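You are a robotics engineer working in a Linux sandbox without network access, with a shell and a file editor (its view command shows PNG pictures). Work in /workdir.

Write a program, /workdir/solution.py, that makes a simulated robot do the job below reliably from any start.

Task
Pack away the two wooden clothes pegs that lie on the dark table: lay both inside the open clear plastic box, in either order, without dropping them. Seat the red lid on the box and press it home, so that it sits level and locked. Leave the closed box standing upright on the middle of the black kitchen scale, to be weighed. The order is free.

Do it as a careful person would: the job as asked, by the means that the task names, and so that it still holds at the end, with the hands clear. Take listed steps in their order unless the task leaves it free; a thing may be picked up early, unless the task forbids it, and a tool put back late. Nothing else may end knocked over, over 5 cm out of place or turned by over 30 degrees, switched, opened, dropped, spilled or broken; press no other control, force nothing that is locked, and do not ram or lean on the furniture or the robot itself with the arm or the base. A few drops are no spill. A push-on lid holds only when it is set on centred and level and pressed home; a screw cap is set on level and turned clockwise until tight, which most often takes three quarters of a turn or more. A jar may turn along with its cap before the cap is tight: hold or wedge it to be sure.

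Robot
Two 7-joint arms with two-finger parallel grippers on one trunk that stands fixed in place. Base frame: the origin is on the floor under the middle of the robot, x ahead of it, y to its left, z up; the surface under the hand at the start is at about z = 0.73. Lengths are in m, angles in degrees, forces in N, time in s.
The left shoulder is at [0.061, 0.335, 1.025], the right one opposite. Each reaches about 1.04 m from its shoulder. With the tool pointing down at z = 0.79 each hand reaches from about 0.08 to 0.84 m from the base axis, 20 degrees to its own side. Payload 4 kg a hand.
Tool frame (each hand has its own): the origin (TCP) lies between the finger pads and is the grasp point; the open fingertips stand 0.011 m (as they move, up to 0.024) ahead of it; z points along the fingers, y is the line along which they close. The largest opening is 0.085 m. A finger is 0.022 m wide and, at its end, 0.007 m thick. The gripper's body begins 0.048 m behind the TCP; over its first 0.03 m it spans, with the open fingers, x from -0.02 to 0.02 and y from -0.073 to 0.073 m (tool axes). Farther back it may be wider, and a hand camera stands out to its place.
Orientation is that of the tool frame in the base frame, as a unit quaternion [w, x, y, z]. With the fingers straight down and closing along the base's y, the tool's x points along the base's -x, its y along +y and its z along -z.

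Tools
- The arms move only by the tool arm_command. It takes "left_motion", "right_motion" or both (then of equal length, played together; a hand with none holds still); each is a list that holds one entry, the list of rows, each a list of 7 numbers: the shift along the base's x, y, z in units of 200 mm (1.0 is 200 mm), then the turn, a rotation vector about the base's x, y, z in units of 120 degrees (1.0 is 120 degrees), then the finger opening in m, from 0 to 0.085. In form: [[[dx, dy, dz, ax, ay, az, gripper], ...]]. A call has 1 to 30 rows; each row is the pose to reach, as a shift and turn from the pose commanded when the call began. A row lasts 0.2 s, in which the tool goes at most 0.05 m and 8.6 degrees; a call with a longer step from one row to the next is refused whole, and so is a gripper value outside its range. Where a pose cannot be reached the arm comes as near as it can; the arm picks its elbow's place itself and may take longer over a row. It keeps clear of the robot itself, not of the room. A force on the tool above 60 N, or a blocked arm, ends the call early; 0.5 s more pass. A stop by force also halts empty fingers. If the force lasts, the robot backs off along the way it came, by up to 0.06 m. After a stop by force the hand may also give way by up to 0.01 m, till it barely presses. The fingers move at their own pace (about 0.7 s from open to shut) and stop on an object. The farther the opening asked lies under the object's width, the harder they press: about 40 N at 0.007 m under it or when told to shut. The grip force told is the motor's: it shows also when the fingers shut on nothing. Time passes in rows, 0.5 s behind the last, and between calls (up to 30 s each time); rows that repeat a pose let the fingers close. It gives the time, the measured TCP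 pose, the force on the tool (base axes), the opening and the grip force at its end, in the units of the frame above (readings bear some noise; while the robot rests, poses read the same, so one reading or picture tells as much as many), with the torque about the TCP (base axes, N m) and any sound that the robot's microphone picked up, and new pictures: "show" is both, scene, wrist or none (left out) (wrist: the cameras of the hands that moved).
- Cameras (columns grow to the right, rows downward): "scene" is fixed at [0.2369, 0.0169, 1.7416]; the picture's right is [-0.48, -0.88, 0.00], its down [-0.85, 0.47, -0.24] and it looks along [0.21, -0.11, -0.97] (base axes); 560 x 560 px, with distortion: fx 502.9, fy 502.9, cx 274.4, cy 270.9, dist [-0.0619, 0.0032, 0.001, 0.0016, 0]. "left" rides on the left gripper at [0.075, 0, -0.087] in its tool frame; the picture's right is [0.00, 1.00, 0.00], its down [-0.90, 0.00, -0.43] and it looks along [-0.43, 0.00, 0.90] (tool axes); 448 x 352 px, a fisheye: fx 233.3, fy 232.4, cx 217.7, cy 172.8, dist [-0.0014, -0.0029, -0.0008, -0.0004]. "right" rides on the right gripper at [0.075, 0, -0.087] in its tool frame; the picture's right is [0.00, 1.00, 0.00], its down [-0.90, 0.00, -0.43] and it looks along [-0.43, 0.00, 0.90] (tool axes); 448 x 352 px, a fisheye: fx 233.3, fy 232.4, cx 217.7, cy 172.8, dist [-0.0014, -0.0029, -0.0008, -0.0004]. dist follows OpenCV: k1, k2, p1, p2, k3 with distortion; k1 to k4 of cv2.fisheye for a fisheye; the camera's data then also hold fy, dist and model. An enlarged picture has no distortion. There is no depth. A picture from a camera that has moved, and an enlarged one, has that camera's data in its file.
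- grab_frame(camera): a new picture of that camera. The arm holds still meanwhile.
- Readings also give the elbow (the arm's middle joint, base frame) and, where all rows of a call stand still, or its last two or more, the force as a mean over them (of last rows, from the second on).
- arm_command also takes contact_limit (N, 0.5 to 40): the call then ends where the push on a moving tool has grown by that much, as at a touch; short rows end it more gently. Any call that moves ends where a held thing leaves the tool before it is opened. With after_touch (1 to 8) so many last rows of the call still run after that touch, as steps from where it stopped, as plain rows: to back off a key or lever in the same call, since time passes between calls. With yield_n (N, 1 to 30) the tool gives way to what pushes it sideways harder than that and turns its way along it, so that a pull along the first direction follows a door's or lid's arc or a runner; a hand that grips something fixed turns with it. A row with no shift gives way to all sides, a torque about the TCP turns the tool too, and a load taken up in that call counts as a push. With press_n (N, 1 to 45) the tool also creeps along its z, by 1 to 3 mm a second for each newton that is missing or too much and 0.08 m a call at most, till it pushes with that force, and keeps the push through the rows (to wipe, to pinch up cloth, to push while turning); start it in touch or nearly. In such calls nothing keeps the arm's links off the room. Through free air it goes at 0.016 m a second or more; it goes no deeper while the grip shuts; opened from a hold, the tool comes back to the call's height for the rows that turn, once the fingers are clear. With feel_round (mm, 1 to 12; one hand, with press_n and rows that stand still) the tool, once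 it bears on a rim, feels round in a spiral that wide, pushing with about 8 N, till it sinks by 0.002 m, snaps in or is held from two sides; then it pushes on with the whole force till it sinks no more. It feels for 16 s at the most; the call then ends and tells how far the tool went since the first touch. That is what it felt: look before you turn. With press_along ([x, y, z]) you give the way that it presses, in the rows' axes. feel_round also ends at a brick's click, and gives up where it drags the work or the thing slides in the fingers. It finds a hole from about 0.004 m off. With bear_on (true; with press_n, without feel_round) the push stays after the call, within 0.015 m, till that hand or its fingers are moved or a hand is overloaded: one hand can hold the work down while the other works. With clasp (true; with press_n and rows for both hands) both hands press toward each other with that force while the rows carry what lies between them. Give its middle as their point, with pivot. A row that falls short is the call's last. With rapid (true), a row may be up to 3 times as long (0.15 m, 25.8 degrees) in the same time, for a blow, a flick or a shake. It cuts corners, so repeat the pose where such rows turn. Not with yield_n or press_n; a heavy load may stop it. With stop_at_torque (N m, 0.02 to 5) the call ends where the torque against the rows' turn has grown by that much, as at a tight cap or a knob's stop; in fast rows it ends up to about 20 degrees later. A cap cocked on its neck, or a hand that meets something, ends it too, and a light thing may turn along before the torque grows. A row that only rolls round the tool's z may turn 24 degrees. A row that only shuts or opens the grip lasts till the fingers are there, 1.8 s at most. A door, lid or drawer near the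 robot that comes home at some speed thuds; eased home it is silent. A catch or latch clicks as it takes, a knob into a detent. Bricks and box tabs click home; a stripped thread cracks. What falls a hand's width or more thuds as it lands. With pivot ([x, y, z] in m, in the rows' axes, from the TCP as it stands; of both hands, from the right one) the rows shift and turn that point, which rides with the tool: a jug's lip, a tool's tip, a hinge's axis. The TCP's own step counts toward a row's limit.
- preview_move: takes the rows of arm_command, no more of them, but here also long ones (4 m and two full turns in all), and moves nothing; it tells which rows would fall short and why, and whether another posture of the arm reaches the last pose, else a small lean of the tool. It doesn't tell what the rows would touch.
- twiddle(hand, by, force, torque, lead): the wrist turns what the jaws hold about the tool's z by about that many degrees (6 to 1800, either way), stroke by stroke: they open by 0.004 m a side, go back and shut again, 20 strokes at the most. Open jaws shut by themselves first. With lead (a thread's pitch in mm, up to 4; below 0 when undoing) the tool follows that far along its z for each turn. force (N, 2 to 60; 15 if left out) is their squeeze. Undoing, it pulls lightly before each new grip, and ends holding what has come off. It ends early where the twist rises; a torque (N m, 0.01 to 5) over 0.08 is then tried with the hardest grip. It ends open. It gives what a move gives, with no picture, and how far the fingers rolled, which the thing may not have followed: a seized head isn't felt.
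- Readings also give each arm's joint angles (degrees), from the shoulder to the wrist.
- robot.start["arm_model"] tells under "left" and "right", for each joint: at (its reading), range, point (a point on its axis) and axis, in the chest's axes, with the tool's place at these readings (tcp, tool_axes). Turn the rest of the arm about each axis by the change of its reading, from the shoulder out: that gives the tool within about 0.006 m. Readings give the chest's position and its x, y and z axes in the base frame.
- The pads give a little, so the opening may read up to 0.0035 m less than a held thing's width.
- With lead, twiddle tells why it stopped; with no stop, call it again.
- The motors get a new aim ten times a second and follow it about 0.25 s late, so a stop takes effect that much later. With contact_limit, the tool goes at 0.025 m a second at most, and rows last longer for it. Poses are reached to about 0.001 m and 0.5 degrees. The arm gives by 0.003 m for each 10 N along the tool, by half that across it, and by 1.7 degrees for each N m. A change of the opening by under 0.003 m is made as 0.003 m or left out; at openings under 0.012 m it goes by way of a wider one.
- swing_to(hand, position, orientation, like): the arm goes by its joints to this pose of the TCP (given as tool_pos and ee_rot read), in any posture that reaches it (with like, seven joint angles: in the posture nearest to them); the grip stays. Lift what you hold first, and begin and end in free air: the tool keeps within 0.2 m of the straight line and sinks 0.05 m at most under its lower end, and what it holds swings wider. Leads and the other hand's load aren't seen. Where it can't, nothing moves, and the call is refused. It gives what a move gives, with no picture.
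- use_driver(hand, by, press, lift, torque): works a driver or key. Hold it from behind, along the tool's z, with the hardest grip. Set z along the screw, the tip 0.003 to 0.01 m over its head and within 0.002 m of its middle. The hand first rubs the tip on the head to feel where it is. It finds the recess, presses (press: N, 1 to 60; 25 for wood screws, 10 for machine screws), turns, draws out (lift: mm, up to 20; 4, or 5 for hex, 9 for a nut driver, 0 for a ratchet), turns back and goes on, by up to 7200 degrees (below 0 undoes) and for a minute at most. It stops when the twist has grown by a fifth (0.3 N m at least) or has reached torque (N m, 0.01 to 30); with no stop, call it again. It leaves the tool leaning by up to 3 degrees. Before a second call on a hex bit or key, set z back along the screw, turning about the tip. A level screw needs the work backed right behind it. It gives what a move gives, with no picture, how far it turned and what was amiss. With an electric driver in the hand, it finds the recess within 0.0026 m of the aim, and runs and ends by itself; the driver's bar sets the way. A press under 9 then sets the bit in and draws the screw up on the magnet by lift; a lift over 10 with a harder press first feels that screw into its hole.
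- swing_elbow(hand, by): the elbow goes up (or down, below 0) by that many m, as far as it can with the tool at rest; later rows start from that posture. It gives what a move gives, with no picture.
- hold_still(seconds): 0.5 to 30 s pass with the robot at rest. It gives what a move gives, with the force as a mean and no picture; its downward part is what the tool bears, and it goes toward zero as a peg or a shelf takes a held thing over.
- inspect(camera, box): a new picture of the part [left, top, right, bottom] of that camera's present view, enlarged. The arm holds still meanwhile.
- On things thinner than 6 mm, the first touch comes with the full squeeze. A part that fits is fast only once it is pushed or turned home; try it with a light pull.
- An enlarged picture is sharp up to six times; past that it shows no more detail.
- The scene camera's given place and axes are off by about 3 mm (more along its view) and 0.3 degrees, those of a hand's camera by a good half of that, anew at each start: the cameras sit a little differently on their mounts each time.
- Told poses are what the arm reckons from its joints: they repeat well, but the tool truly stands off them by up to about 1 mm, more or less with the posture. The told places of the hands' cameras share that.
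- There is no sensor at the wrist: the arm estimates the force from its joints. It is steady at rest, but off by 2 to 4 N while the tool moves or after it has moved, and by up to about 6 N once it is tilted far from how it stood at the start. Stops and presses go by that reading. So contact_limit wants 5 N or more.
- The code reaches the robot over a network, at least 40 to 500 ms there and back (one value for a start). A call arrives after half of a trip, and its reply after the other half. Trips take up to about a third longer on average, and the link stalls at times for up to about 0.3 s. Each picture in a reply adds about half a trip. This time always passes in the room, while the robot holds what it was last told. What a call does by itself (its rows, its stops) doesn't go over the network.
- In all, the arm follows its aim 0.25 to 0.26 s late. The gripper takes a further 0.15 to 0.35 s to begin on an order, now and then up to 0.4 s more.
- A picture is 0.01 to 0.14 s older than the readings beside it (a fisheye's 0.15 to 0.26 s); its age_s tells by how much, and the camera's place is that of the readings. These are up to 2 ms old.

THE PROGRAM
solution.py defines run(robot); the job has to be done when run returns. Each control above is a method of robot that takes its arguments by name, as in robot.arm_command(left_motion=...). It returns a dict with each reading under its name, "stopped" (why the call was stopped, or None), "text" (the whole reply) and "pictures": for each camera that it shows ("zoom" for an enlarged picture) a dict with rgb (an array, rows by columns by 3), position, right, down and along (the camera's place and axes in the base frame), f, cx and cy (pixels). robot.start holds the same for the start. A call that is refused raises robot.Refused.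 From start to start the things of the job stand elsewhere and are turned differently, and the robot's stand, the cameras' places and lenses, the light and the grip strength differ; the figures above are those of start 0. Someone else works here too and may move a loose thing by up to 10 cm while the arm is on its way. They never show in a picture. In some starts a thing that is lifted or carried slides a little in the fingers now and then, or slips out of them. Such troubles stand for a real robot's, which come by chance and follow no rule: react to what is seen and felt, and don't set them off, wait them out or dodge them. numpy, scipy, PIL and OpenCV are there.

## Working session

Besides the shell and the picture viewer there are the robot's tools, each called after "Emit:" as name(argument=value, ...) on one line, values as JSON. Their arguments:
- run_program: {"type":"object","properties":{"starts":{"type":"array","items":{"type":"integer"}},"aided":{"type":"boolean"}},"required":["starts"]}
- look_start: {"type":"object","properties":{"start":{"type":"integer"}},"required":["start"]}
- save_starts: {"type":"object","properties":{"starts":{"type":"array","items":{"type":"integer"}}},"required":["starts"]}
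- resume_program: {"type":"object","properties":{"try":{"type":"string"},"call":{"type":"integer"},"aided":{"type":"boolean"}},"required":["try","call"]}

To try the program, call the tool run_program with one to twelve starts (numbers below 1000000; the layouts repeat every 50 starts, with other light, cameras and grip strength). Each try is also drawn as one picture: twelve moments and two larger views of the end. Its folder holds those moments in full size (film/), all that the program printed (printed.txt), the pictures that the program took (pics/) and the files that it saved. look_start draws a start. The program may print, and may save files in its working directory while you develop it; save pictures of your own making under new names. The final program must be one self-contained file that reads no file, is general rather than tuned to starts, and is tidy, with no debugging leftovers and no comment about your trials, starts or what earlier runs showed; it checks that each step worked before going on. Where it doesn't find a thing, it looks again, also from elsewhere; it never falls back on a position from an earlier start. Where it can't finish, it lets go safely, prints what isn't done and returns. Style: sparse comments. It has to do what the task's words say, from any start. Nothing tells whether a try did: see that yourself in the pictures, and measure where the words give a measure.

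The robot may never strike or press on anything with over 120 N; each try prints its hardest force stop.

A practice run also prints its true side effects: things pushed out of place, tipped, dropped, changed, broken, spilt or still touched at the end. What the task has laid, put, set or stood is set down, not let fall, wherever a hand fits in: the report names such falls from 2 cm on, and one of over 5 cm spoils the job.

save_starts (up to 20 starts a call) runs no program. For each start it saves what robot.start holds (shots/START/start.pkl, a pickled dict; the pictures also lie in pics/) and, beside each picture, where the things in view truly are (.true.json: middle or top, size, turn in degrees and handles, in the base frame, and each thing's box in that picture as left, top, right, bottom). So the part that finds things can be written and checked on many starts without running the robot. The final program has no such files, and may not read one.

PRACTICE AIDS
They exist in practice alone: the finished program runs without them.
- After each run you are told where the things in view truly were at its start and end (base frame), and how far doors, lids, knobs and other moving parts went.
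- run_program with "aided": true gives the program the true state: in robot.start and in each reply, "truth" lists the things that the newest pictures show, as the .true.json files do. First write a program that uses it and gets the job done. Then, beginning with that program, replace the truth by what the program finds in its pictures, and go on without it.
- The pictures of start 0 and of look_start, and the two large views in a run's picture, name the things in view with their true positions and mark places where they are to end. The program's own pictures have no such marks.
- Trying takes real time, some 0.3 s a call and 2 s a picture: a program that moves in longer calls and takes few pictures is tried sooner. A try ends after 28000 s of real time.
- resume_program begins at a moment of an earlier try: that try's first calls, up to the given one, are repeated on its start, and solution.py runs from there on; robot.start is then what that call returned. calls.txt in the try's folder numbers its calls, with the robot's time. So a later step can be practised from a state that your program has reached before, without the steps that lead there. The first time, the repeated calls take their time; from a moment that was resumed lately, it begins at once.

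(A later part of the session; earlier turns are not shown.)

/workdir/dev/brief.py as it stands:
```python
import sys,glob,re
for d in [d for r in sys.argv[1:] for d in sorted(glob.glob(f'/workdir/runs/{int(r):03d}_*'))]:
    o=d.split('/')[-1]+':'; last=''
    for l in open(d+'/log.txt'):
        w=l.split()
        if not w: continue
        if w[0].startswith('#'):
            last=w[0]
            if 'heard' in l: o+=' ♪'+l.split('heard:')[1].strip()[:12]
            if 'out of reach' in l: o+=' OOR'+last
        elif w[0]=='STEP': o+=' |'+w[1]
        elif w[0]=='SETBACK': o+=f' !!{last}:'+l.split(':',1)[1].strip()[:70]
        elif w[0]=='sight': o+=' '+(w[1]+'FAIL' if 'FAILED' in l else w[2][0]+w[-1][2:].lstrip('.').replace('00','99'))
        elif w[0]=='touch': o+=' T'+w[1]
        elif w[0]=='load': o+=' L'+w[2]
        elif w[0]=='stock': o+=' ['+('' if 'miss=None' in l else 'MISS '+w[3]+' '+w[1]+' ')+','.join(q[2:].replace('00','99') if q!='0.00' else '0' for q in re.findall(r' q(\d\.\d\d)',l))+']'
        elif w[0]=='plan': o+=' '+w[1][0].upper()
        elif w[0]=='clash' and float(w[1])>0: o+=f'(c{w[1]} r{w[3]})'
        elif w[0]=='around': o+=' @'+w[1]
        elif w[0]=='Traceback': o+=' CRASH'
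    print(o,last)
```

Emit:
run_program(starts=[40,41,42,43,44,45,46,47,48,49,35], aided=true)

```text
start 40: the program ran to its end; ended at 304 s after 170 calls; force stops 0; side effects: none; picture: runs/031_start40/film.png
truly, at the start (base frame, m): clothes peg middle [0.579, -0.014, 0.735], turned 178.0 degrees; kit box middle [0.58, -0.294, 0.76], turned 20.0 degrees; clothes peg middle [0.718, -0.157, 0.735], turned -164.0 degrees; kitchen scale pan top [0.425, 0.03, 0.748], turned -90.0 degrees; white spray button middle [0.612, -0.455, 0.839], slid to -0.0 (shut 0.0, open 0.005); white spray head middle [0.612, -0.455, 0.807], turned 70.0 degrees; kitchen scale middle [0.407, 0.03, 0.739], turned -90.0 degrees; blue spray button middle [0.527, 0.35, 0.837], slid to -0.0 (shut 0.0, open 0.005); blue spray head middle [0.527, 0.35, 0.805], turned 0.0 degrees; white-topped spray bottle middle [0.612, -0.455, 0.777], turned 70.0 degrees; pink spray button middle [0.682, -0.482, 0.837], slid to -0.0 (shut 0.0, open 0.005); lid middle [0.36, 0.23, 0.738], turned 180.0 degrees; dip tube of the white head middle [0.612, -0.451, 0.756], turned to -0.1 degrees (shut -32.0, open 32.0); pink spray head middle [0.682, -0.482, 0.805], turned -140.0 degrees; kitchen scale tare button middle [0.321, -0.025, 0.749], slid to -0.0 (shut 0.0, open 0.002); blue-topped spray bottle middle [0.527, 0.35, 0.776], turned 0.0 degrees
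truly, at the end (base frame, m): clothes peg middle [0.408, 0.031, 0.757], turned -131.0 degrees; kit box middle [0.425, 0.03, 0.778], turned 0.0 degrees; clothes peg middle [0.446, 0.032, 0.757], turned -132.0 degrees; kitchen scale pan top [0.425, 0.03, 0.748], turned -90.0 degrees; blue spray button middle [0.527, 0.35, 0.837], slid to -0.0 (shut 0.0, open 0.005); blue spray head middle [0.527, 0.35, 0.805], turned 0.0 degrees; white spray button middle [0.612, -0.455, 0.839], slid to -0.0 (shut 0.0, open 0.005); white spray head middle [0.612, -0.455, 0.807], turned 70.0 degrees; blue-topped spray bottle middle [0.527, 0.35, 0.776], turned 0.0 degrees; green spray button middle [0.637, 0.37, 0.839], slid to -0.0 (shut 0.0, open 0.005); white-topped spray bottle middle [0.612, -0.455, 0.777], turned 70.0 degrees; green spray head middle [0.637, 0.37, 0.807], turned -120.0 degrees; dip tube of the white head middle [0.612, -0.451, 0.756], turned to -0.1 degrees (shut -32.0, open 32.0); pink spray button middle [0.682, -0.482, 0.837], slid to -0.0 (shut 0.0, open 0.005); pink spray head middle [0.682, -0.482, 0.805], turned -140.0 degrees; sponge middle [0.64, 0.52, 0.746]
truly, parts that move: white spray button slides from 0 (shut) to 5 (open) mm: -0 at the start, -0 to -0 on the way, -0 at the end; blue spray button slides from 0 (shut) to 5 (open) mm: -0 at the start, -0 to -0 on the way, -0 at the end; pink spray button slides from 0 (shut) to 5 (open) mm: -0 at the start, -0 to -0 on the way, -0 at the end; dip tube of the white head turns from -32 (shut) to 32 (open) degrees: -0.1 at the start, -0.1 to -0.1 on the way, -0.1 at the end; kitchen scale tare button slides from 0 (shut) to 2 (open) mm: -0 at the start, -0 to -0 on the way, -0 at the end; green spray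 button slides from 0 (shut) to 5 (open) mm: -0 at the start, -0 to -0 on the way, -0 at the end; purple spray button slides from 0 (shut) to 5 (open) mm: -0 at the start, -0 to -0 on the way, -0 at the end; dip tube of the green head turns from -32 (shut) to 32 (open) degrees: -0.1 at the start, -0.1 to -0.1 on the way, -0.1 at the end
Done.

start 41: the program ran to its end; ended at 325 s after 187 calls; force stops 0; side effects: none; picture: runs/031_start41/film.png
truly, at the start (base frame, m): clothes peg middle [0.61, -0.086, 0.735], turned 170.0 degrees; kit box middle [0.451, -0.304, 0.76], turned -22.0 degrees; clothes peg middle [0.626, 0.024, 0.735], turned 88.0 degrees; kitchen scale pan top [0.43, 0.03, 0.748], turned -90.0 degrees; kitchen scale middle [0.412, 0.03, 0.739], turned -90.0 degrees; blue spray button middle [0.532, 0.35, 0.837], slid to -0.0 (shut 0.0, open 0.005); blue spray head middle [0.532, 0.35, 0.805], turned 0.0 degrees; white spray button middle [0.612, -0.455, 0.839], slid to -0.0 (shut 0.0, open 0.005); white spray head middle [0.612, -0.455, 0.807], turned 70.0 degrees; green spray button middle [0.642, 0.37, 0.839], slid to -0.0 (shut 0.0, open 0.005); kitchen scale tare button middle [0.326, -0.025, 0.749], slid to -0.0 (shut 0.0, open 0.002); lid middle [0.36, 0.23, 0.738], turned 180.0 degrees; green spray head middle [0.642, 0.37, 0.807], turned -120.0 degrees; blue-topped spray bottle middle [0.532, 0.35, 0.776], turned 0.0 degrees; pink spray button middle [0.682, -0.482, 0.837], slid to -0.0 (shut 0.0, open 0.005); white-topped spray bottle middle [0.612, -0.455, 0.777], turned 70.0 degrees
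truly, at the end (base frame, m): clothes peg middle [0.45, 0.031, 0.757], turned -135.0 degrees; kit box middle [0.43, 0.031, 0.778], turned -3.0 degrees; clothes peg middle [0.411, 0.033, 0.757], turned 47.0 degrees; kitchen scale pan top [0.43, 0.03, 0.748], turned -90.0 degrees; blue spray button middle [0.532, 0.35, 0.837], slid to -0.0 (shut 0.0, open 0.005); blue spray head middle [0.532, 0.35, 0.805], turned 0.0 degrees; white spray button middle [0.612, -0.455, 0.839], slid to -0.0 (shut 0.0, open 0.005); white spray head middle [0.612, -0.455, 0.807], turned 70.0 degrees; blue-topped spray bottle middle [0.532, 0.35, 0.776], turned 0.0 degrees; white-topped spray bottle middle [0.612, -0.455, 0.777], turned 70.0 degrees; dip tube of the white head middle [0.612, -0.451, 0.756], turned to -0.1 degrees (shut -32.0, open 32.0); green spray head middle [0.642, 0.37, 0.807], turned -120.0 degrees; pink spray button middle [0.682, -0.482, 0.837], slid to -0.0 (shut 0.0, open 0.005); pink spray head middle [0.682, -0.482, 0.805], turned -140.0 degrees; green-topped spray bottle middle [0.642, 0.37, 0.777], turned -120.0 degrees; pink-topped spray bottle middle [0.682, -0.482, 0.776], turned -140.0 degrees
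truly, parts that move: blue spray button slides from 0 (shut) to 5 (open) mm: -0 at the start, -0 to -0 on the way, -0 at the end; white spray button slides from 0 (shut) to 5 (open) mm: -0 at the start, -0 to -0 on the way, -0 at the end; green spray button slides from 0 (shut) to 5 (open) mm: -0 at the start, -0 to -0 on the way, -0 at the end; kitchen scale tare button slides from 0 (shut) to 2 (open) mm: -0 at the start, -0 to -0 on the way, -0 at the end; pink spray button slides from 0 (shut) to 5 (open) mm: -0 at the start, -0 to -0 on the way, -0 at the end; dip tube of the white head turns from -32 (shut) to 32 (open) degrees: -0.1 at the start, -0.1 to -0.1 on the way, -0.1 at the end; dip tube of the green head turns from -32 (shut) to 32 (open) degrees: -0.1 at the start, -0.1 to -0.1 on the way, -0.1 at the end; dip tube of the blue head turns from -32 (shut) to 32 (open) degrees: -0.1 at the start, -0.1 to -0.1 on the way, -0.1 at the end
Setback: a thing is not where it was
Done.

start 42: the program ran to its end; ended at 406 s after 213 calls; force stops 0; side effects: none; picture: runs/031_start42/film.png
truly, at the start (base frame, m): clothes peg middle [0.844, -0.005, 0.735], turned -28.0 degrees; kit box middle [0.535, -0.206, 0.76], turned -12.0 degrees; clothes peg middle [0.761, -0.164, 0.735], turned 102.0 degrees; kitchen scale pan top [0.518, 0.078, 0.748], turned -90.0 degrees; kitchen scale middle [0.5, 0.078, 0.739], turned -90.0 degrees; kitchen scale tare button middle [0.414, 0.023, 0.749], slid to -0.0 (shut 0.0, open 0.002); white spray button middle [0.612, -0.455, 0.839], slid to -0.0 (shut 0.0, open 0.005); white spray head middle [0.612, -0.455, 0.807], turned 70.0 degrees; white-topped spray bottle middle [0.612, -0.455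, 0.777], turned 70.0 degrees; dip tube of the white head middle [0.612, -0.451, 0.756], turned to -0.1 degrees (shut -32.0, open 32.0); lid middle [0.36, 0.23, 0.738], turned 180.0 degrees; pink spray button middle [0.682, -0.482, 0.837], slid to -0.0 (shut 0.0, open 0.005); pink spray head middle [0.682, -0.482, 0.805], turned -140.0 degrees; blue spray button middle [0.62, 0.398, 0.837], slid to -0.0 (shut 0.0, open 0.005); blue spray head middle [0.62, 0.398, 0.805], turned 0.0 degrees; purple spray button middle [0.739, -0.473, 0.837], slid to -0.0 (shut 0.0, open 0.005)
truly, at the end (base frame, m): clothes peg middle [0.502, 0.078, 0.757], turned 49.0 degrees; kit box middle [0.517, 0.078, 0.778], turned 1.0 degrees; clothes peg middle [0.535, 0.076, 0.757], turned 49.0 degrees; kitchen scale pan top [0.518, 0.078, 0.748], turned -90.0 degrees; white spray button middle [0.612, -0.455, 0.839], slid to -0.0 (shut 0.0, open 0.005); white spray head middle [0.612, -0.455, 0.807], turned 70.0 degrees; blue spray button middle [0.62, 0.398, 0.837], slid to -0.0 (shut 0.0, open 0.005); blue spray head middle [0.62, 0.398, 0.805], turned 0.0 degrees; white-topped spray bottle middle [0.612, -0.455, 0.777], turned 70.0 degrees; dip tube of the white head middle [0.612, -0.451, 0.756], turned to -0.1 degrees (shut -32.0, open 32.0); pink spray button middle [0.682, -0.482, 0.837], slid to -0.0 (shut 0.0, open 0.005); blue-topped spray bottle middle [0.62, 0.398, 0.776], turned 0.0 degrees; pink spray head middle [0.682, -0.482, 0.805], turned -140.0 degrees; sponge middle [0.64, 0.52, 0.746]; pink-topped spray bottle middle [0.682, -0.482, 0.776], turned -140.0 degrees; green spray button middle [0.73, 0.418, 0.839], slid to -0.0 (shut 0.0, open 0.005)
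truly, parts that move: kitchen scale tare button slides from 0 (shut) to 2 (open) mm: -0 at the start, -0 to -0 on the way, -0 at the end; white spray button slides from 0 (shut) to 5 (open) mm: -0 at the start, -0 to -0 on the way, -0 at the end; dip tube of the white head turns from -32 (shut) to 32 (open) degrees: -0.1 at the start, -0.1 to -0.1 on the way, -0.1 at the end; pink spray button slides from 0 (shut) to 5 (open) mm: -0 at the start, -0 to -0 on the way, -0 at the end; blue spray button slides from 0 (shut) to 5 (open) mm: -0 at the start, -0 to -0 on the way, -0 at the end; purple spray button slides from 0 (shut) to 5 (open) mm: -0 at the start, -0 to -0 on the way, -0 at the end; green spray button slides from 0 (shut) to 5 (open) mm: -0 at the start, -0 to -0 on the way, -0 at the end; dip tube of the green head turns from -32 (shut) to 32 (open) degrees: -0.1 at the start, -0.1 to -0.1 on the way, -0.1 at the end
Setback: a thing is not where it was
Done.

start 43: the program ran to its end; ended at 372 s after 216 calls; force stops 0; side effects: none; picture: runs/031_start43/film.png
truly, at the start (base frame, m): clothes peg middle [0.891, -0.227, 0.735], turned 61.0 degrees; kit box middle [0.501, -0.334, 0.76], turned -52.0 degrees; clothes peg middle [0.779, -0.161, 0.735], turned -62.0 degrees; kitchen scale pan top [0.518, -0.055, 0.748], turned -90.0 degrees; white spray button middle [0.612, -0.505, 0.839], slid to -0.0 (shut 0.0, open 0.005); white spray head middle [0.612, -0.505, 0.807], turned 70.0 degrees; blue spray button middle [0.62, 0.265, 0.837], slid to -0.0 (shut 0.0, open 0.005); kitchen scale middle [0.5, -0.055, 0.739], turned -90.0 degrees; blue spray head middle [0.62, 0.265, 0.805], turned 0.0 degrees; pink spray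 button middle [0.682, -0.532, 0.837], slid to -0.0 (shut 0.0, open 0.005); pink spray head middle [0.682, -0.532, 0.805], turned -140.0 degrees; white-topped spray bottle middle [0.612, -0.505, 0.777], turned 70.0 degrees; kitchen scale tare button middle [0.414, -0.11, 0.749], slid to -0.0 (shut 0.0, open 0.002); blue-topped spray bottle middle [0.62, 0.265, 0.776], turned 0.0 degrees; green spray button middle [0.73, 0.285, 0.839], slid to -0.0 (shut 0.0, open 0.005); purple spray button middle [0.739, -0.523, 0.837], slid to -0.0 (shut 0.0, open 0.005)
truly, at the end (base frame, m): clothes peg middle [0.536, -0.054, 0.757], turned 48.0 degrees; kit box middle [0.518, -0.055, 0.778], turned -1.0 degrees; clothes peg middle [0.495, -0.056, 0.757], turned 47.0 degrees; kitchen scale pan top [0.518, -0.055, 0.748], turned -90.0 degrees; white spray button middle [0.612, -0.505, 0.839], slid to -0.0 (shut 0.0, open 0.005); white spray head middle [0.612, -0.505, 0.807], turned 70.0 degrees; white-topped spray bottle middle [0.612, -0.505, 0.777], turned 70.0 degrees; dip tube of the white head middle [0.612, -0.501, 0.756], turned to -0.1 degrees (shut -32.0, open 32.0); pink spray button middle [0.682, -0.532, 0.837], slid to -0.0 (shut 0.0, open 0.005); pink spray head middle [0.682, -0.532, 0.805], turned -140.0 degrees; sponge middle [0.64, 0.47, 0.746]; blue spray button middle [0.62, 0.265, 0.837], slid to -0.0 (shut 0.0, open 0.005); blue spray head middle [0.62, 0.265, 0.805], turned 0.0 degrees; kitchen scale tare button middle [0.414, -0.11, 0.749], slid to -0.0 (shut 0.0, open 0.002); pink-topped spray bottle middle [0.682, -0.532, 0.776], turned -140.0 degrees
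truly, parts that move: white spray button slides from 0 (shut) to 5 (open) mm: -0 at the start, -0 to -0 on the way, -0 at the end; blue spray button slides from 0 (shut) to 5 (open) mm: -0 at the start, -0 to -0 on the way, -0 at the end; pink spray button slides from 0 (shut) to 5 (open) mm: -0 at the start, -0 to -0 on the way, -0 at the end; kitchen scale tare button slides from 0 (shut) to 2 (open) mm: -0 at the start, -0 to -0 on the way, -0 at the end; green spray button slides from 0 (shut) to 5 (open) mm: -0 at the start, -0 to -0 on the way, -0 at the end; purple spray button slides from 0 (shut) to 5 (open) mm: -0 at the start, -0 to -0 on the way, -0 at the end; dip tube of the white head turns from -32 (shut) to 32 (open) degrees: -0.1 at the start, -0.1 to -0.1 on the way, -0.1 at the end; dip tube of the green head turns from -32 (shut) to 32 (open) degrees: -0.1 at the start, -0.1 to -0.1 on the way, -0.1 at the end
Setback: a thing is not where it was
Done.

start 44: the program ran to its end; ended at 788 s after 419 calls; force stops 0; side effects: none; picture: runs/031_start44/film.png
truly, at the start (base frame, m): clothes peg middle [0.577, -0.019, 0.735], turned -17.0 degrees; kit box middle [0.409, -0.149, 0.76], turned 0.0 degrees; clothes peg middle [0.377, -0.246, 0.735], turned -172.0 degrees; kitchen scale pan top [0.426, 0.03, 0.748], turned -90.0 degrees; white spray button middle [0.612, -0.455, 0.839], slid to -0.0 (shut 0.0, open 0.005); blue spray button middle [0.528, 0.35, 0.837], slid to -0.0 (shut 0.0, open 0.005); white spray head middle [0.612, -0.455, 0.807], turned 70.0 degrees; blue spray head middle [0.528, 0.35, 0.805], turned 0.0 degrees; kitchen scale middle [0.408, 0.03, 0.739], turned -90.0 degrees; lid middle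 [0.36, 0.23, 0.738], turned 180.0 degrees; kitchen scale tare button middle [0.322, -0.025, 0.749], slid to -0.0 (shut 0.0, open 0.002); blue-topped spray bottle middle [0.528, 0.35, 0.776], turned 0.0 degrees; pink spray button middle [0.682, -0.482, 0.837], slid to -0.0 (shut 0.0, open 0.005); white-topped spray bottle middle [0.612, -0.455, 0.777], turned 70.0 degrees; green spray button middle [0.638, 0.37, 0.839], slid to -0.0 (shut 0.0, open 0.005); dip tube of the white head middle [0.612, -0.451, 0.756], turned to -0.1 degrees (shut -32.0, open 32.0)
truly, at the end (base frame, m): clothes peg middle [0.409, 0.025, 0.757], turned -131.0 degrees; kit box middle [0.43, 0.025, 0.778], turned 0.0 degrees; clothes peg middle [0.449, 0.026, 0.757], turned -132.0 degrees; kitchen scale pan top [0.426, 0.03, 0.748], turned -90.0 degrees; blue spray button middle [0.528, 0.35, 0.837], slid to -0.0 (shut 0.0, open 0.005); blue spray head middle [0.528, 0.35, 0.805], turned 0.0 degrees; white spray button middle [0.612, -0.455, 0.839], slid to -0.0 (shut 0.0, open 0.005); white spray head middle [0.612, -0.455, 0.807], turned 70.0 degrees; blue-topped spray bottle middle [0.528, 0.35, 0.776], turned 0.0 degrees; white-topped spray bottle middle [0.612, -0.455, 0.777], turned 70.0 degrees; dip tube of the white head middle [0.612, -0.451, 0.756], turned to -0.1 degrees (shut -32.0, open 32.0); pink spray button middle [0.682, -0.482, 0.837], slid to -0.0 (shut 0.0, open 0.005); pink spray head middle [0.682, -0.482, 0.805], turned -140.0 degrees; sponge middle [0.64, 0.52, 0.746]; pink-topped spray bottle middle [0.682, -0.482, 0.776], turned -140.0 degrees; purple spray button middle [0.739, -0.473, 0.837], slid to -0.0 (shut 0.0, open 0.005)
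truly, parts that move: white spray button slides from 0 (shut) to 5 (open) mm: -0 at the start, -0 to -0 on the way, -0 at the end; blue spray button slides from 0 (shut) to 5 (open) mm: -0 at the start, -0 to -0 on the way, -0 at the end; kitchen scale tare button slides from 0 (shut) to 2 (open) mm: -0 at the start, -0 to -0 on the way, -0 at the end; pink spray button slides from 0 (shut) to 5 (open) mm: -0 at the start, -0 to -0 on the way, -0 at the end; green spray button slides from 0 (shut) to 5 (open) mm: -0 at the start, -0 to -0 on the way, -0 at the end; dip tube of the white head turns from -32 (shut) to 32 (open) degrees: -0.1 at the start, -0.1 to -0.1 on the way, -0.1 at the end; purple spray button slides from 0 (shut) to 5 (open) mm: -0 at the start, -0 to -0 on the way, -0 at the end; dip tube of the green head turns from -32 (shut) to 32 (open) degrees: -0.1 at the start, -0.1 to -0.1 on the way, -0.1 at the end
Done.

start 45: the program ran to its end; ended at 343 s after 168 calls; force stops 0; side effects: none; picture: runs/031_start45/film.png
truly, at the start (base frame, m): clothes peg middle [0.703, 0.092, 0.735], turned 146.0 degrees; kit box middle [0.504, -0.166, 0.76], turned -112.0 degrees; clothes peg middle [0.795, -0.233, 0.735], turned 136.0 degrees; kitchen scale pan top [0.399, 0.08, 0.748], turned -90.0 degrees; white spray button middle [0.562, -0.405, 0.839], slid to -0.0 (shut 0.0, open 0.005); white spray head middle [0.562, -0.405, 0.807], turned 70.0 degrees; pink spray button middle [0.632, -0.432, 0.837], slid to -0.0 (shut 0.0, open 0.005); pink spray head middle [0.632, -0.432, 0.805], turned -140.0 degrees; white-topped spray bottle middle [0.562, -0.405, 0.777], turned 70.0 degrees; dip tube of the white head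 middle [0.562, -0.401, 0.756], turned to -0.1 degrees (shut -32.0, open 32.0); blue spray button middle [0.501, 0.4, 0.837], slid to -0.0 (shut 0.0, open 0.005); purple spray button middle [0.689, -0.423, 0.837], slid to -0.0 (shut 0.0, open 0.005); blue spray head middle [0.501, 0.4, 0.805], turned 0.0 degrees; purple spray head middle [0.689, -0.423, 0.805], turned -30.0 degrees; pink-topped spray bottle middle [0.632, -0.432, 0.776], turned -140.0 degrees; green spray button middle [0.611, 0.42, 0.839], slid to -0.0 (shut 0.0, open 0.005)
truly, at the end (base frame, m): clothes peg middle [0.383, 0.081, 0.757], turned -131.0 degrees; kit box middle [0.399, 0.079, 0.778], turned -179.0 degrees; clothes peg middle [0.416, 0.077, 0.757], turned -131.0 degrees; kitchen scale pan top [0.399, 0.08, 0.748], turned -90.0 degrees; blue spray button middle [0.501, 0.4, 0.837], slid to -0.0 (shut 0.0, open 0.005); blue spray head middle [0.501, 0.4, 0.805], turned 0.0 degrees; white spray button middle [0.562, -0.405, 0.839], slid to -0.0 (shut 0.0, open 0.005); white spray head middle [0.562, -0.405, 0.807], turned 70.0 degrees; blue-topped spray bottle middle [0.501, 0.4, 0.776], turned 0.0 degrees; green spray button middle [0.611, 0.42, 0.839], slid to -0.0 (shut 0.0, open 0.005); pink spray button middle [0.632, -0.432, 0.837], slid to -0.0 (shut 0.0, open 0.005); white-topped spray bottle middle [0.562, -0.405, 0.777], turned 70.0 degrees; green spray head middle [0.611, 0.42, 0.807], turned -120.0 degrees; pink spray head middle [0.632, -0.432, 0.805], turned -140.0 degrees; sponge middle [0.59, 0.57, 0.746]; green-topped spray bottle middle [0.611, 0.42, 0.777], turned -120.0 degrees
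truly, parts that move: white spray button slides from 0 (shut) to 5 (open) mm: -0 at the start, -0 to -0 on the way, -0 at the end; pink spray button slides from 0 (shut) to 5 (open) mm: -0 at the start, -0 to -0 on the way, -0 at the end; dip tube of the white head turns from -32 (shut) to 32 (open) degrees: -0.1 at the start, -0.1 to -0.1 on the way, -0.1 at the end; blue spray button slides from 0 (shut) to 5 (open) mm: -0 at the start, -0 to -0 on the way, -0 at the end; purple spray button slides from 0 (shut) to 5 (open) mm: -0 at the start, -0 to -0 on the way, -0 at the end; green spray button slides from 0 (shut) to 5 (open) mm: -0 at the start, -0 to -0 on the way, -0 at the end; dip tube of the pink head turns from -32 (shut) to 32 (open) degrees: -0.1 at the start, -0.1 to -0.1 on the way, -0.1 at the end; kitchen scale tare button slides from 0 (shut) to 2 (open) mm: -0 at the start, -0 to -0 on the way, -0 at the end
Done.

start 46: the program ran to its end; ended at 362 s after 194 calls; force stops 0; side effects: none; picture: runs/031_start46/film.png
truly, at the start (base frame, m): clothes peg middle [0.788, -0.168, 0.735], turned -81.0 degrees; kit box middle [0.668, -0.213, 0.76], turned -21.0 degrees; clothes peg middle [0.552, -0.08, 0.735], turned -143.0 degrees; kitchen scale pan top [0.518, 0.11, 0.748], turned -90.0 degrees; white spray button middle [0.612, -0.405, 0.839], slid to -0.0 (shut 0.0, open 0.005); white spray head middle [0.612, -0.405, 0.807], turned 70.0 degrees; pink spray button middle [0.682, -0.432, 0.837], slid to -0.0 (shut 0.0, open 0.005); pink spray head middle [0.682, -0.432, 0.805], turned -140.0 degrees; white-topped spray bottle middle [0.612, -0.405, 0.777], turned 70.0 degrees; purple spray button middle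 [0.739, -0.423, 0.837], slid to -0.0 (shut 0.0, open 0.005); purple spray head middle [0.739, -0.423, 0.805], turned -30.0 degrees; pink-topped spray bottle middle [0.682, -0.432, 0.776], turned -140.0 degrees; kitchen scale tare button middle [0.414, 0.055, 0.749], slid to -0.0 (shut 0.0, open 0.002); kitchen scale middle [0.5, 0.11, 0.739], turned -90.0 degrees; purple-topped spray bottle middle [0.739, -0.423, 0.776], turned -30.0 degrees; flip lid of the solution bottle middle [0.844, -0.439, 0.893], turned to -0.0 degrees (shut 0.0, open 150.0)
truly, at the end (base frame, m): clothes peg middle [0.537, 0.111, 0.757], turned -132.0 degrees; kit box middle [0.518, 0.109, 0.778], turned 0.0 degrees; clothes peg middle [0.5, 0.112, 0.757], turned -132.0 degrees; kitchen scale pan top [0.518, 0.11, 0.748], turned -90.0 degrees; white spray button middle [0.612, -0.405, 0.839], slid to -0.0 (shut 0.0, open 0.005); white spray head middle [0.612, -0.405, 0.807], turned 70.0 degrees; blue spray button middle [0.62, 0.43, 0.837], slid to -0.0 (shut 0.0, open 0.005); blue spray head middle [0.62, 0.43, 0.805], turned 0.0 degrees; white-topped spray bottle middle [0.612, -0.405, 0.777], turned 70.0 degrees; dip tube of the white head middle [0.612, -0.401, 0.756], turned to -0.1 degrees (shut -32.0, open 32.0); pink spray button middle [0.682, -0.432, 0.837], slid to -0.0 (shut 0.0, open 0.005); blue-topped spray bottle middle [0.62, 0.43, 0.776], turned 0.0 degrees; pink spray head middle [0.682, -0.432, 0.805], turned -140.0 degrees; sponge middle [0.64, 0.57, 0.746]; pink-topped spray bottle middle [0.682, -0.432, 0.776], turned -140.0 degrees; green spray button middle [0.73, 0.45, 0.839], slid to -0.0 (shut 0.0, open 0.005)
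truly, parts that move: white spray button slides from 0 (shut) to 5 (open) mm: -0 at the start, -0 to -0 on the way, -0 at the end; pink spray button slides from 0 (shut) to 5 (open) mm: -0 at the start, -0 to -0 on the way, -0 at the end; purple spray button slides from 0 (shut) to 5 (open) mm: -0 at the start, -0 to -0 on the way, -0 at the end; kitchen scale tare button slides from 0 (shut) to 2 (open) mm: -0 at the start, -0 to -0 on the way, -0 at the end; flip lid of the solution bottle turns from 0 (shut) to 150 (open) degrees: -0 at the start, -0 to -0 on the way, -0 at the end; blue spray button slides from 0 (shut) to 5 (open) mm: -0 at the start, -0 to -0 on the way, -0 at the end; green spray button slides from 0 (shut) to 5 (open) mm: -0 at the start, -0 to -0 on the way, -0 at the end; dip tube of the white head turns from -32 (shut) to 32 (open) degrees: -0.1 at the start, -0.1 to -0.1 on the way, -0.1 at the end
Done.

start 47: the program ran to its end; ended at 391 s after 221 calls; force stops 0; side effects: none; picture: runs/031_start47/film.png
truly, at the start (base frame, m): clothes peg middle [0.901, 0.012, 0.735], turned -1.0 degrees; kit box middle [0.66, -0.267, 0.76], turned -136.0 degrees; clothes peg middle [0.953, -0.196, 0.735], turned 67.0 degrees; kitchen scale pan top [0.63, 0.08, 0.748], turned -90.0 degrees; white spray button middle [0.662, -0.405, 0.839], slid to -0.0 (shut 0.0, open 0.005); white spray head middle [0.662, -0.405, 0.807], turned 70.0 degrees; pink spray button middle [0.732, -0.432, 0.837], slid to -0.0 (shut 0.0, open 0.005); pink spray head middle [0.732, -0.432, 0.805], turned -140.0 degrees; white-topped spray bottle middle [0.662, -0.405, 0.777], turned 70.0 degrees; purple spray button middle [0.789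, -0.423, 0.837], slid to -0.0 (shut 0.0, open 0.005); purple spray head middle [0.789, -0.423, 0.805], turned -30.0 degrees; pink-topped spray bottle middle [0.732, -0.432, 0.776], turned -140.0 degrees; purple-topped spray bottle middle [0.789, -0.423, 0.776], turned -30.0 degrees; flip lid of the solution bottle middle [0.894, -0.439, 0.893], turned to -0.0 degrees (shut 0.0, open 150.0); teal cap middle [0.894, -0.439, 0.883], turned 160.0 degrees; kitchen scale tare button middle [0.526, 0.025, 0.749], slid to -0.0 (shut 0.0, open 0.002)
truly, at the end (base frame, m): clothes peg middle [0.612, 0.082, 0.757], turned 49.0 degrees; kit box middle [0.63, 0.081, 0.778], turned 180.0 degrees; clothes peg middle [0.649, 0.082, 0.757], turned 48.0 degrees; kitchen scale pan top [0.63, 0.08, 0.748], turned -90.0 degrees; white spray button middle [0.662, -0.405, 0.839], slid to -0.0 (shut 0.0, open 0.005); white spray head middle [0.662, -0.405, 0.807], turned 70.0 degrees; white-topped spray bottle middle [0.662, -0.405, 0.777], turned 70.0 degrees; dip tube of the white head middle [0.662, -0.401, 0.756], turned to -0.1 degrees (shut -32.0, open 32.0); pink spray button middle [0.732, -0.432, 0.837], slid to -0.0 (shut 0.0, open 0.005); pink spray head middle [0.732, -0.432, 0.805], turned -140.0 degrees
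truly, parts that move: white spray button slides from 0 (shut) to 5 (open) mm: -0 at the start, -0 to -0 on the way, -0 at the end; pink spray button slides from 0 (shut) to 5 (open) mm: -0 at the start, -0 to -0 on the way, -0 at the end; purple spray button slides from 0 (shut) to 5 (open) mm: -0 at the start, -0 to -0 on the way, -0 at the end; flip lid of the solution bottle turns from 0 (shut) to 150 (open) degrees: -0 at the start, -0 to -0 on the way, -0 at the end; kitchen scale tare button slides from 0 (shut) to 2 (open) mm: -0 at the start, -0 to -0 on the way, -0 at the end; blue spray button slides from 0 (shut) to 5 (open) mm: -0 at the start, -0 to -0 on the way, -0 at the end; green spray button slides from 0 (shut) to 5 (open) mm: -0 at the start, -0 to -0 on the way, -0 at the end; dip tube of the green head turns from -32 (shut) to 32 (open) degrees: -0.1 at the start, -0.1 to -0.1 on the way, -0.1 at the end
Done.

start 48: the program ran to its end; ended at 400 s after 193 calls; force stops 0; side effects: none; picture: runs/031_start48/film.png
truly, at the start (base frame, m): clothes peg middle [0.782, -0.036, 0.735], turned -110.0 degrees; kit box middle [0.531, -0.212, 0.76], turned 53.0 degrees; clothes peg middle [0.582, -0.355, 0.735], turned 100.0 degrees; kitchen scale pan top [0.518, -0.005, 0.748], turned -90.0 degrees; white spray button middle [0.612, -0.455, 0.839], slid to -0.0 (shut 0.0, open 0.005); white spray head middle [0.612, -0.455, 0.807], turned 70.0 degrees; pink spray button middle [0.682, -0.482, 0.837], slid to -0.0 (shut 0.0, open 0.005); pink spray head middle [0.682, -0.482, 0.805], turned -140.0 degrees; white-topped spray bottle middle [0.612, -0.455, 0.777], turned 70.0 degrees; dip tube of the white head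 middle [0.612, -0.451, 0.756], turned to -0.1 degrees (shut -32.0, open 32.0); kitchen scale middle [0.5, -0.005, 0.739], turned -90.0 degrees; purple spray button middle [0.739, -0.473, 0.837], slid to -0.0 (shut 0.0, open 0.005); lid middle [0.36, 0.23, 0.738], turned 180.0 degrees; purple spray head middle [0.739, -0.473, 0.805], turned -30.0 degrees; kitchen scale tare button middle [0.414, -0.06, 0.749], slid to -0.0 (shut 0.0, open 0.002); blue spray button middle [0.62, 0.315, 0.837], slid to -0.0 (shut 0.0, open 0.005)
truly, at the end (base frame, m): clothes peg middle [0.501, -0.001, 0.757], turned -134.0 degrees; kit box middle [0.518, -0.004, 0.778], turned -3.0 degrees; clothes peg middle [0.536, -0.006, 0.757], turned 45.0 degrees; kitchen scale pan top [0.518, -0.005, 0.748], turned -90.0 degrees; white spray button middle [0.612, -0.455, 0.839], slid to -0.0 (shut 0.0, open 0.005); white spray head middle [0.612, -0.455, 0.807], turned 70.0 degrees; white-topped spray bottle middle [0.612, -0.455, 0.777], turned 70.0 degrees; dip tube of the white head middle [0.612, -0.451, 0.756], turned to -0.1 degrees (shut -32.0, open 32.0); blue spray button middle [0.62, 0.315, 0.837], slid to -0.0 (shut 0.0, open 0.005); pink spray button middle [0.682, -0.482, 0.837], slid to -0.0 (shut 0.0, open 0.005); blue spray head middle [0.62, 0.315, 0.805], turned 0.0 degrees; pink spray head middle [0.682, -0.482, 0.805], turned -140.0 degrees; sponge middle [0.64, 0.52, 0.746]; blue-topped spray bottle middle [0.62, 0.315, 0.776], turned 0.0 degrees; pink-topped spray bottle middle [0.682, -0.482, 0.776], turned -140.0 degrees; purple spray button middle [0.739, -0.473, 0.837], slid to -0.0 (shut 0.0, open 0.005)
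truly, parts that move: white spray button slides from 0 (shut) to 5 (open) mm: -0 at the start, -0 to -0 on the way, -0 at the end; pink spray button slides from 0 (shut) to 5 (open) mm: -0 at the start, -0 to -0 on the way, -0 at the end; dip tube of the white head turns from -32 (shut) to 32 (open) degrees: -0.1 at the start, -0.1 to -0.1 on the way, -0.1 at the end; purple spray button slides from 0 (shut) to 5 (open) mm: -0 at the start, -0 to -0 on the way, -0 at the end; kitchen scale tare button slides from 0 (shut) to 2 (open) mm: -0 at the start, -0 to -0 on the way, -0 at the end; blue spray button slides from 0 (shut) to 5 (open) mm: -0 at the start, -0 to -0 on the way, -0 at the end; flip lid of the solution bottle turns from 0 (shut) to 150 (open) degrees: -0 at the start, -0 to -0 on the way, -0 at the end; green spray button slides from 0 (shut) to 5 (open) mm: -0 at the start, -0 to -0 on the way, -0 at the end
Done.

start 49: the program ran to its end; ended at 348 s after 185 calls; force stops 0; side effects: none; picture: runs/031_start49/film.png
truly, at the start (base frame, m): clothes peg middle [0.685, -0.196, 0.735], turned 4.0 degrees; kit box middle [0.55, -0.379, 0.76], turned -163.0 degrees; clothes peg middle [0.722, -0.285, 0.735], turned -17.0 degrees; kitchen scale pan top [0.634, -0.02, 0.748], turned -90.0 degrees; white spray button middle [0.663, -0.505, 0.839], slid to -0.0 (shut 0.0, open 0.005); white spray head middle [0.663, -0.505, 0.807], turned 70.0 degrees; kitchen scale tare button middle [0.53, -0.075, 0.749], slid to -0.0 (shut 0.0, open 0.002); kitchen scale middle [0.616, -0.02, 0.739], turned -90.0 degrees; white-topped spray bottle middle [0.663, -0.505, 0.777], turned 70.0 degrees; pink spray button middle [0.732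, -0.531, 0.837], slid to -0.0 (shut 0.0, open 0.005); pink spray head middle [0.732, -0.531, 0.805], turned -140.0 degrees; pink-topped spray bottle middle [0.732, -0.531, 0.776], turned -140.0 degrees; lid middle [0.41, 0.18, 0.738], turned -180.0 degrees; purple spray button middle [0.789, -0.523, 0.837], slid to -0.0 (shut 0.0, open 0.005); purple spray head middle [0.789, -0.523, 0.805], turned -30.0 degrees; blue spray button middle [0.736, 0.3, 0.837], slid to -0.0 (shut 0.0, open 0.005)
truly, at the end (base frame, m): clothes peg middle [0.616, -0.017, 0.757], turned 48.0 degrees; kit box middle [0.635, -0.018, 0.778], turned 178.0 degrees; clothes peg middle [0.654, -0.019, 0.757], turned 46.0 degrees; kitchen scale pan top [0.634, -0.02, 0.748], turned -90.0 degrees; white spray button middle [0.663, -0.505, 0.839], slid to -0.0 (shut 0.0, open 0.005); white spray head middle [0.663, -0.505, 0.807], turned 70.0 degrees; white-topped spray bottle middle [0.663, -0.505, 0.777], turned 70.0 degrees; dip tube of the white head middle [0.662, -0.501, 0.756], turned to -0.1 degrees (shut -32.0, open 32.0); pink spray button middle [0.732, -0.531, 0.837], slid to -0.0 (shut 0.0, open 0.005)
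truly, parts that move: white spray button slides from 0 (shut) to 5 (open) mm: -0 at the start, -0 to -0 on the way, -0 at the end; kitchen scale tare button slides from 0 (shut) to 2 (open) mm: -0 at the start, -0 to -0 on the way, -0 at the end; pink spray button slides from 0 (shut) to 5 (open) mm: -0 at the start, -0 to -0 on the way, -0 at the end; purple spray button slides from 0 (shut) to 5 (open) mm: -0 at the start, -0 to -0 on the way, -0 at the end; blue spray button slides from 0 (shut) to 5 (open) mm: -0 at the start, -0 to -0 on the way, -0 at the end; green spray button slides from 0 (shut) to 5 (open) mm: -0 at the start, -0 to -0 on the way, -0 at the end; dip tube of the white head turns from -32 (shut) to 32 (open) degrees: -0.1 at the start, -0.1 to -0.1 on the way, -0.1 at the end; dip tube of the green head turns from -32 (shut) to 32 (open) degrees: -0.1 at the start, -0.1 to -0.1 on the way, -0.1 at the end
Setback: a thing is not where it was
Done.

start 35: the program ran to its end; ended at 433 s after 214 calls; force stops 0; side effects: none; picture: runs/031_start35/film.png
truly, at the start (base frame, m): clothes peg middle [0.772, -0.074, 0.735], turned 81.0 degrees; kit box middle [0.433, -0.235, 0.76], turned 128.0 degrees; clothes peg middle [0.681, 0.046, 0.735], turned 48.0 degrees; kitchen scale pan top [0.411, 0.08, 0.748], turned -90.0 degrees; white spray button middle [0.612, -0.405, 0.839], slid to -0.0 (shut 0.0, open 0.005); white spray head middle [0.612, -0.405, 0.807], turned 70.0 degrees; kitchen scale middle [0.393, 0.08, 0.739], turned -90.0 degrees; pink spray button middle [0.682, -0.432, 0.837], slid to -0.0 (shut 0.0, open 0.005); white-topped spray bottle middle [0.612, -0.405, 0.777], turned 70.0 degrees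; pink spray head middle [0.682, -0.432, 0.805], turned -140.0 degrees; blue spray button middle [0.513, 0.4, 0.837], slid to -0.0 (shut 0.0, open 0.005); kitchen scale tare button middle [0.307, 0.025, 0.749], slid to -0.0 (shut 0.0, open 0.002); purple spray button middle [0.739, -0.423, 0.837], slid to -0.0 (shut 0.0, open 0.005); lid middle [0.36, 0.28, 0.738], turned 180.0 degrees; blue spray head middle [0.513, 0.4, 0.805], turned 0.0 degrees; purple spray head middle [0.739, -0.423, 0.805], turned -30.0 degrees
truly, at the end (base frame, m): clothes peg middle [0.428, 0.081, 0.757], turned 49.0 degrees; kit box middle [0.41, 0.081, 0.778], turned -179.0 degrees; clothes peg middle [0.392, 0.081, 0.757], turned 49.0 degrees; kitchen scale pan top [0.411, 0.08, 0.748], turned -90.0 degrees; blue spray head middle [0.513, 0.4, 0.805], turned 0.0 degrees; white spray button middle [0.612, -0.405, 0.839], slid to -0.0 (shut 0.0, open 0.005); blue-topped spray bottle middle [0.513, 0.4, 0.776], turned 0.0 degrees; white spray head middle [0.612, -0.405, 0.807], turned 70.0 degrees; white-topped spray bottle middle [0.612, -0.405, 0.777], turned 70.0 degrees; dip tube of the white head middle [0.612, -0.401, 0.756], turned to -0.1 degrees (shut -32.0, open 32.0); pink spray button middle [0.682, -0.432, 0.837], slid to -0.0 (shut 0.0, open 0.005); pink spray head middle [0.682, -0.432, 0.805], turned -140.0 degrees; sponge middle [0.64, 0.57, 0.746]; pink-topped spray bottle middle [0.682, -0.432, 0.776], turned -140.0 degrees; purple spray button middle [0.739, -0.423, 0.837], slid to -0.0 (shut 0.0, open 0.005); dip tube of the pink head middle [0.685, -0.43, 0.756], turned to -0.1 degrees (shut -32.0, open 32.0)
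truly, parts that move: white spray button slides from 0 (shut) to 5 (open) mm: -0 at the start, -0 to -0 on the way, -0 at the end; pink spray button slides from 0 (shut) to 5 (open) mm: -0 at the start, -0 to -0 on the way, -0 at the end; blue spray button slides from 0 (shut) to 5 (open) mm: -0 at the start, -0 to -0 on the way, -0 at the end; kitchen scale tare button slides from 0 (shut) to 2 (open) mm: -0 at the start, -0 to -0 on the way, -0 at the end; purple spray button slides from 0 (shut) to 5 (open) mm: -0 at the start, -0 to -0 on the way, -0 at the end; green spray button slides from 0 (shut) to 5 (open) mm: -0 at the start, -0 to -0 on the way, -0 at the end; dip tube of the white head turns from -32 (shut) to 32 (open) degrees: -0.1 at the start, -0.1 to -0.1 on the way, -0.1 at the end; dip tube of the green head turns from -32 (shut) to 32 (open) degrees: -0.1 at the start, -0.1 to -0.1 on the way, -0.1 at the end
Setback: a thing is not where it was
Done.
```

```bash
cd /workdir/dev && wc -l vision.py motion.py job.py debug.py && python3 brief.py 31 | sed -E 's/ \[[0-9,]*\]//g; s/ [bpls][0-9]{2}//g' | cut -c1-1500
```

```text
  380 vision.py
  148 motion.py
  507 job.py
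   79 debug.py
 1114 total
031_start35: |calibrate |place_box @v8 R T-0.3 |pack_peg @v16 L v18FAIL !!#64:a thing is not where it was |pack_peg @v22 L T-1.5 L1.07 |pack_peg @v31 R R T-0.3 |pack_peg @v38 R T-1.1 L2.23 |seat_lid @v47 L(c1.89 r0.012) T-0.1 T-0.0 |press_lid ♪snap stopped T0.1 |None #213
031_start40: |calibrate |place_box @v8 R T-0.7 |pack_peg @v16 L T-1.1 L1.05 |pack_peg @v25 R T-1.3 L2.00 |seat_lid @v34 L(c1.20 r0.013) T0.2 T0.4 |press_lid T0.2 ♪snap |None #169
031_start41: |calibrate |place_box @v8 R v10FAIL !!#35:a thing is not where it was |place_box @v14 R T1.1 |pack_peg @v22 R T-0.9 L0.96 |pack_peg @v31 R T-1.4 L1.94 |seat_lid @v40 L(c1.78 r0.012) T-0.1 T0.9 |press_lid T-0.3 ♪snap |None #186
031_start42: |calibrate |place_box @v8 R v10FAIL !!#34:a thing is not where it was |place_box @v14 R T0.4 |pack_peg @v22 L L T0.4 |pack_peg @v29 R T-1.2 L0.98 |pack_peg @v38 R T6.1 L1.93 |seat_lid @v47 L(c1.78 r0.012) T0.1 T0.6 |press_lid T-0.1 ♪snap |None #212
031_start43: |calibrate |place_box @v8 R v10FAIL !!#33:a thing is not where it was |place_box @v14 R T-0.0 |pack_peg @v22 R T4.2 L0.98 |pack_peg @v31 R R T0.6 |pack_peg @v38 R T-0.5 L1.97 |seat_lid @v47 R(c17.15 r-0.003) T1.5 T-0.3 |press_lid ♪snap stopped T-0.3 |None #215
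031_start44: |calibrate |place_box @v8 R T-3.9 |pack_peg @v16 L T-0.7 L1.12 |pack_peg @v25 R T-0.4 L1.91 |seat_lid @v34 L(c1.20 r0.013) T0.2 T0.2 [MISS box v41 66,0,84] |press_lid T-0.2 ♪snap [MISS box v45 65,0,83] |press_lid T-1.3 [MISS box v49 65,0,78] |press_lid T-1.3 [MISS box v53 65,0,82] |press_lid T-1.2 [MISS box v57 66,0,79] |press_lid T-1.4 [MISS box v61 68,0,85] |press_lid T-1.4 [MISS box v65 68,0,81] |press_lid T-1.3 [MISS box v69 69,0,81] |press_lid T-1.3 [MISS box v73 68,0,78] |press_lid T-1.1 [MISS box v77 69,0,79] |press_lid T-1.4 [MISS box v81 68,0,83] |press_lid T-1.3 [MISS box v85 67,0,79] |press_lid T-1.4 [MISS box v89 67,0,82] |press_lid T-1.4 [MISS box v93 66,0,84] |press_lid T-1.5 [MISS box v97 66,0,79] |press_lid T-1.2 [MISS box v101 65,0,79] |press_lid T-1.4 |None #418
031_start45: |calibrate |place_box @v8 R T0.3 |pack_peg @v16 L T-0.8 L1.12 |pack_peg @v25 R T7.2 L2.11 |seat_lid @v34 L(c1.95 r0.012) T-0.0 T0.0 |press_lid T-0.1 ♪snap |None #167
031_start46: |calibrate |place_box @v8 R T-0.1 |pack_peg @v16 R R T1.7 |pack_peg @v23 R T-1.5 L1.09 |pack_peg @v32 R T-1.8 L1.98 |seat_lid @v41 L(c0.69 r0.015) T0.2 T-1.0 |press_lid T-0.1 ♪snap |None #193
031_start47: |calibrate |place_box @v8 R T0.6 |pack_peg @v16 L L T-0.0 |pack_peg @v23 R R T0.6 |pack_peg @v30 R T-1.2 L0.87 |pack_peg @v39 R T-0.3 L1.80 |seat_lid @v48 L(c1.78 r0.012) T-0.1 T0.8 |press_lid T-0.2 ♪snap |None #220
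031_start48: |calibrate |place_box @v8 R T0.4 |pack_peg @v16 R R T0.4 |pack_peg @v23 R T-1.3 L1.14 |pack_peg @v32 R T-1.0 L2.11 |seat_lid @v41 L(c1.20 r0.013) T0.2 T0.2 |press_lid T0.1 ♪snap |None #192
031_start49: |calibrate |place_box @v8 R v10FAIL !!#33:a thing is not where it was |place_box @v14 R T0.2 |pack_peg @v22 R T-1.3 L0.92 |pack_peg @v31 R T-1.1 L1.86 |seat_lid @v40 R(c0.02 r0.019) T-0.6 T0.4 |press_lid T-0.6 ♪snap |None #184
```

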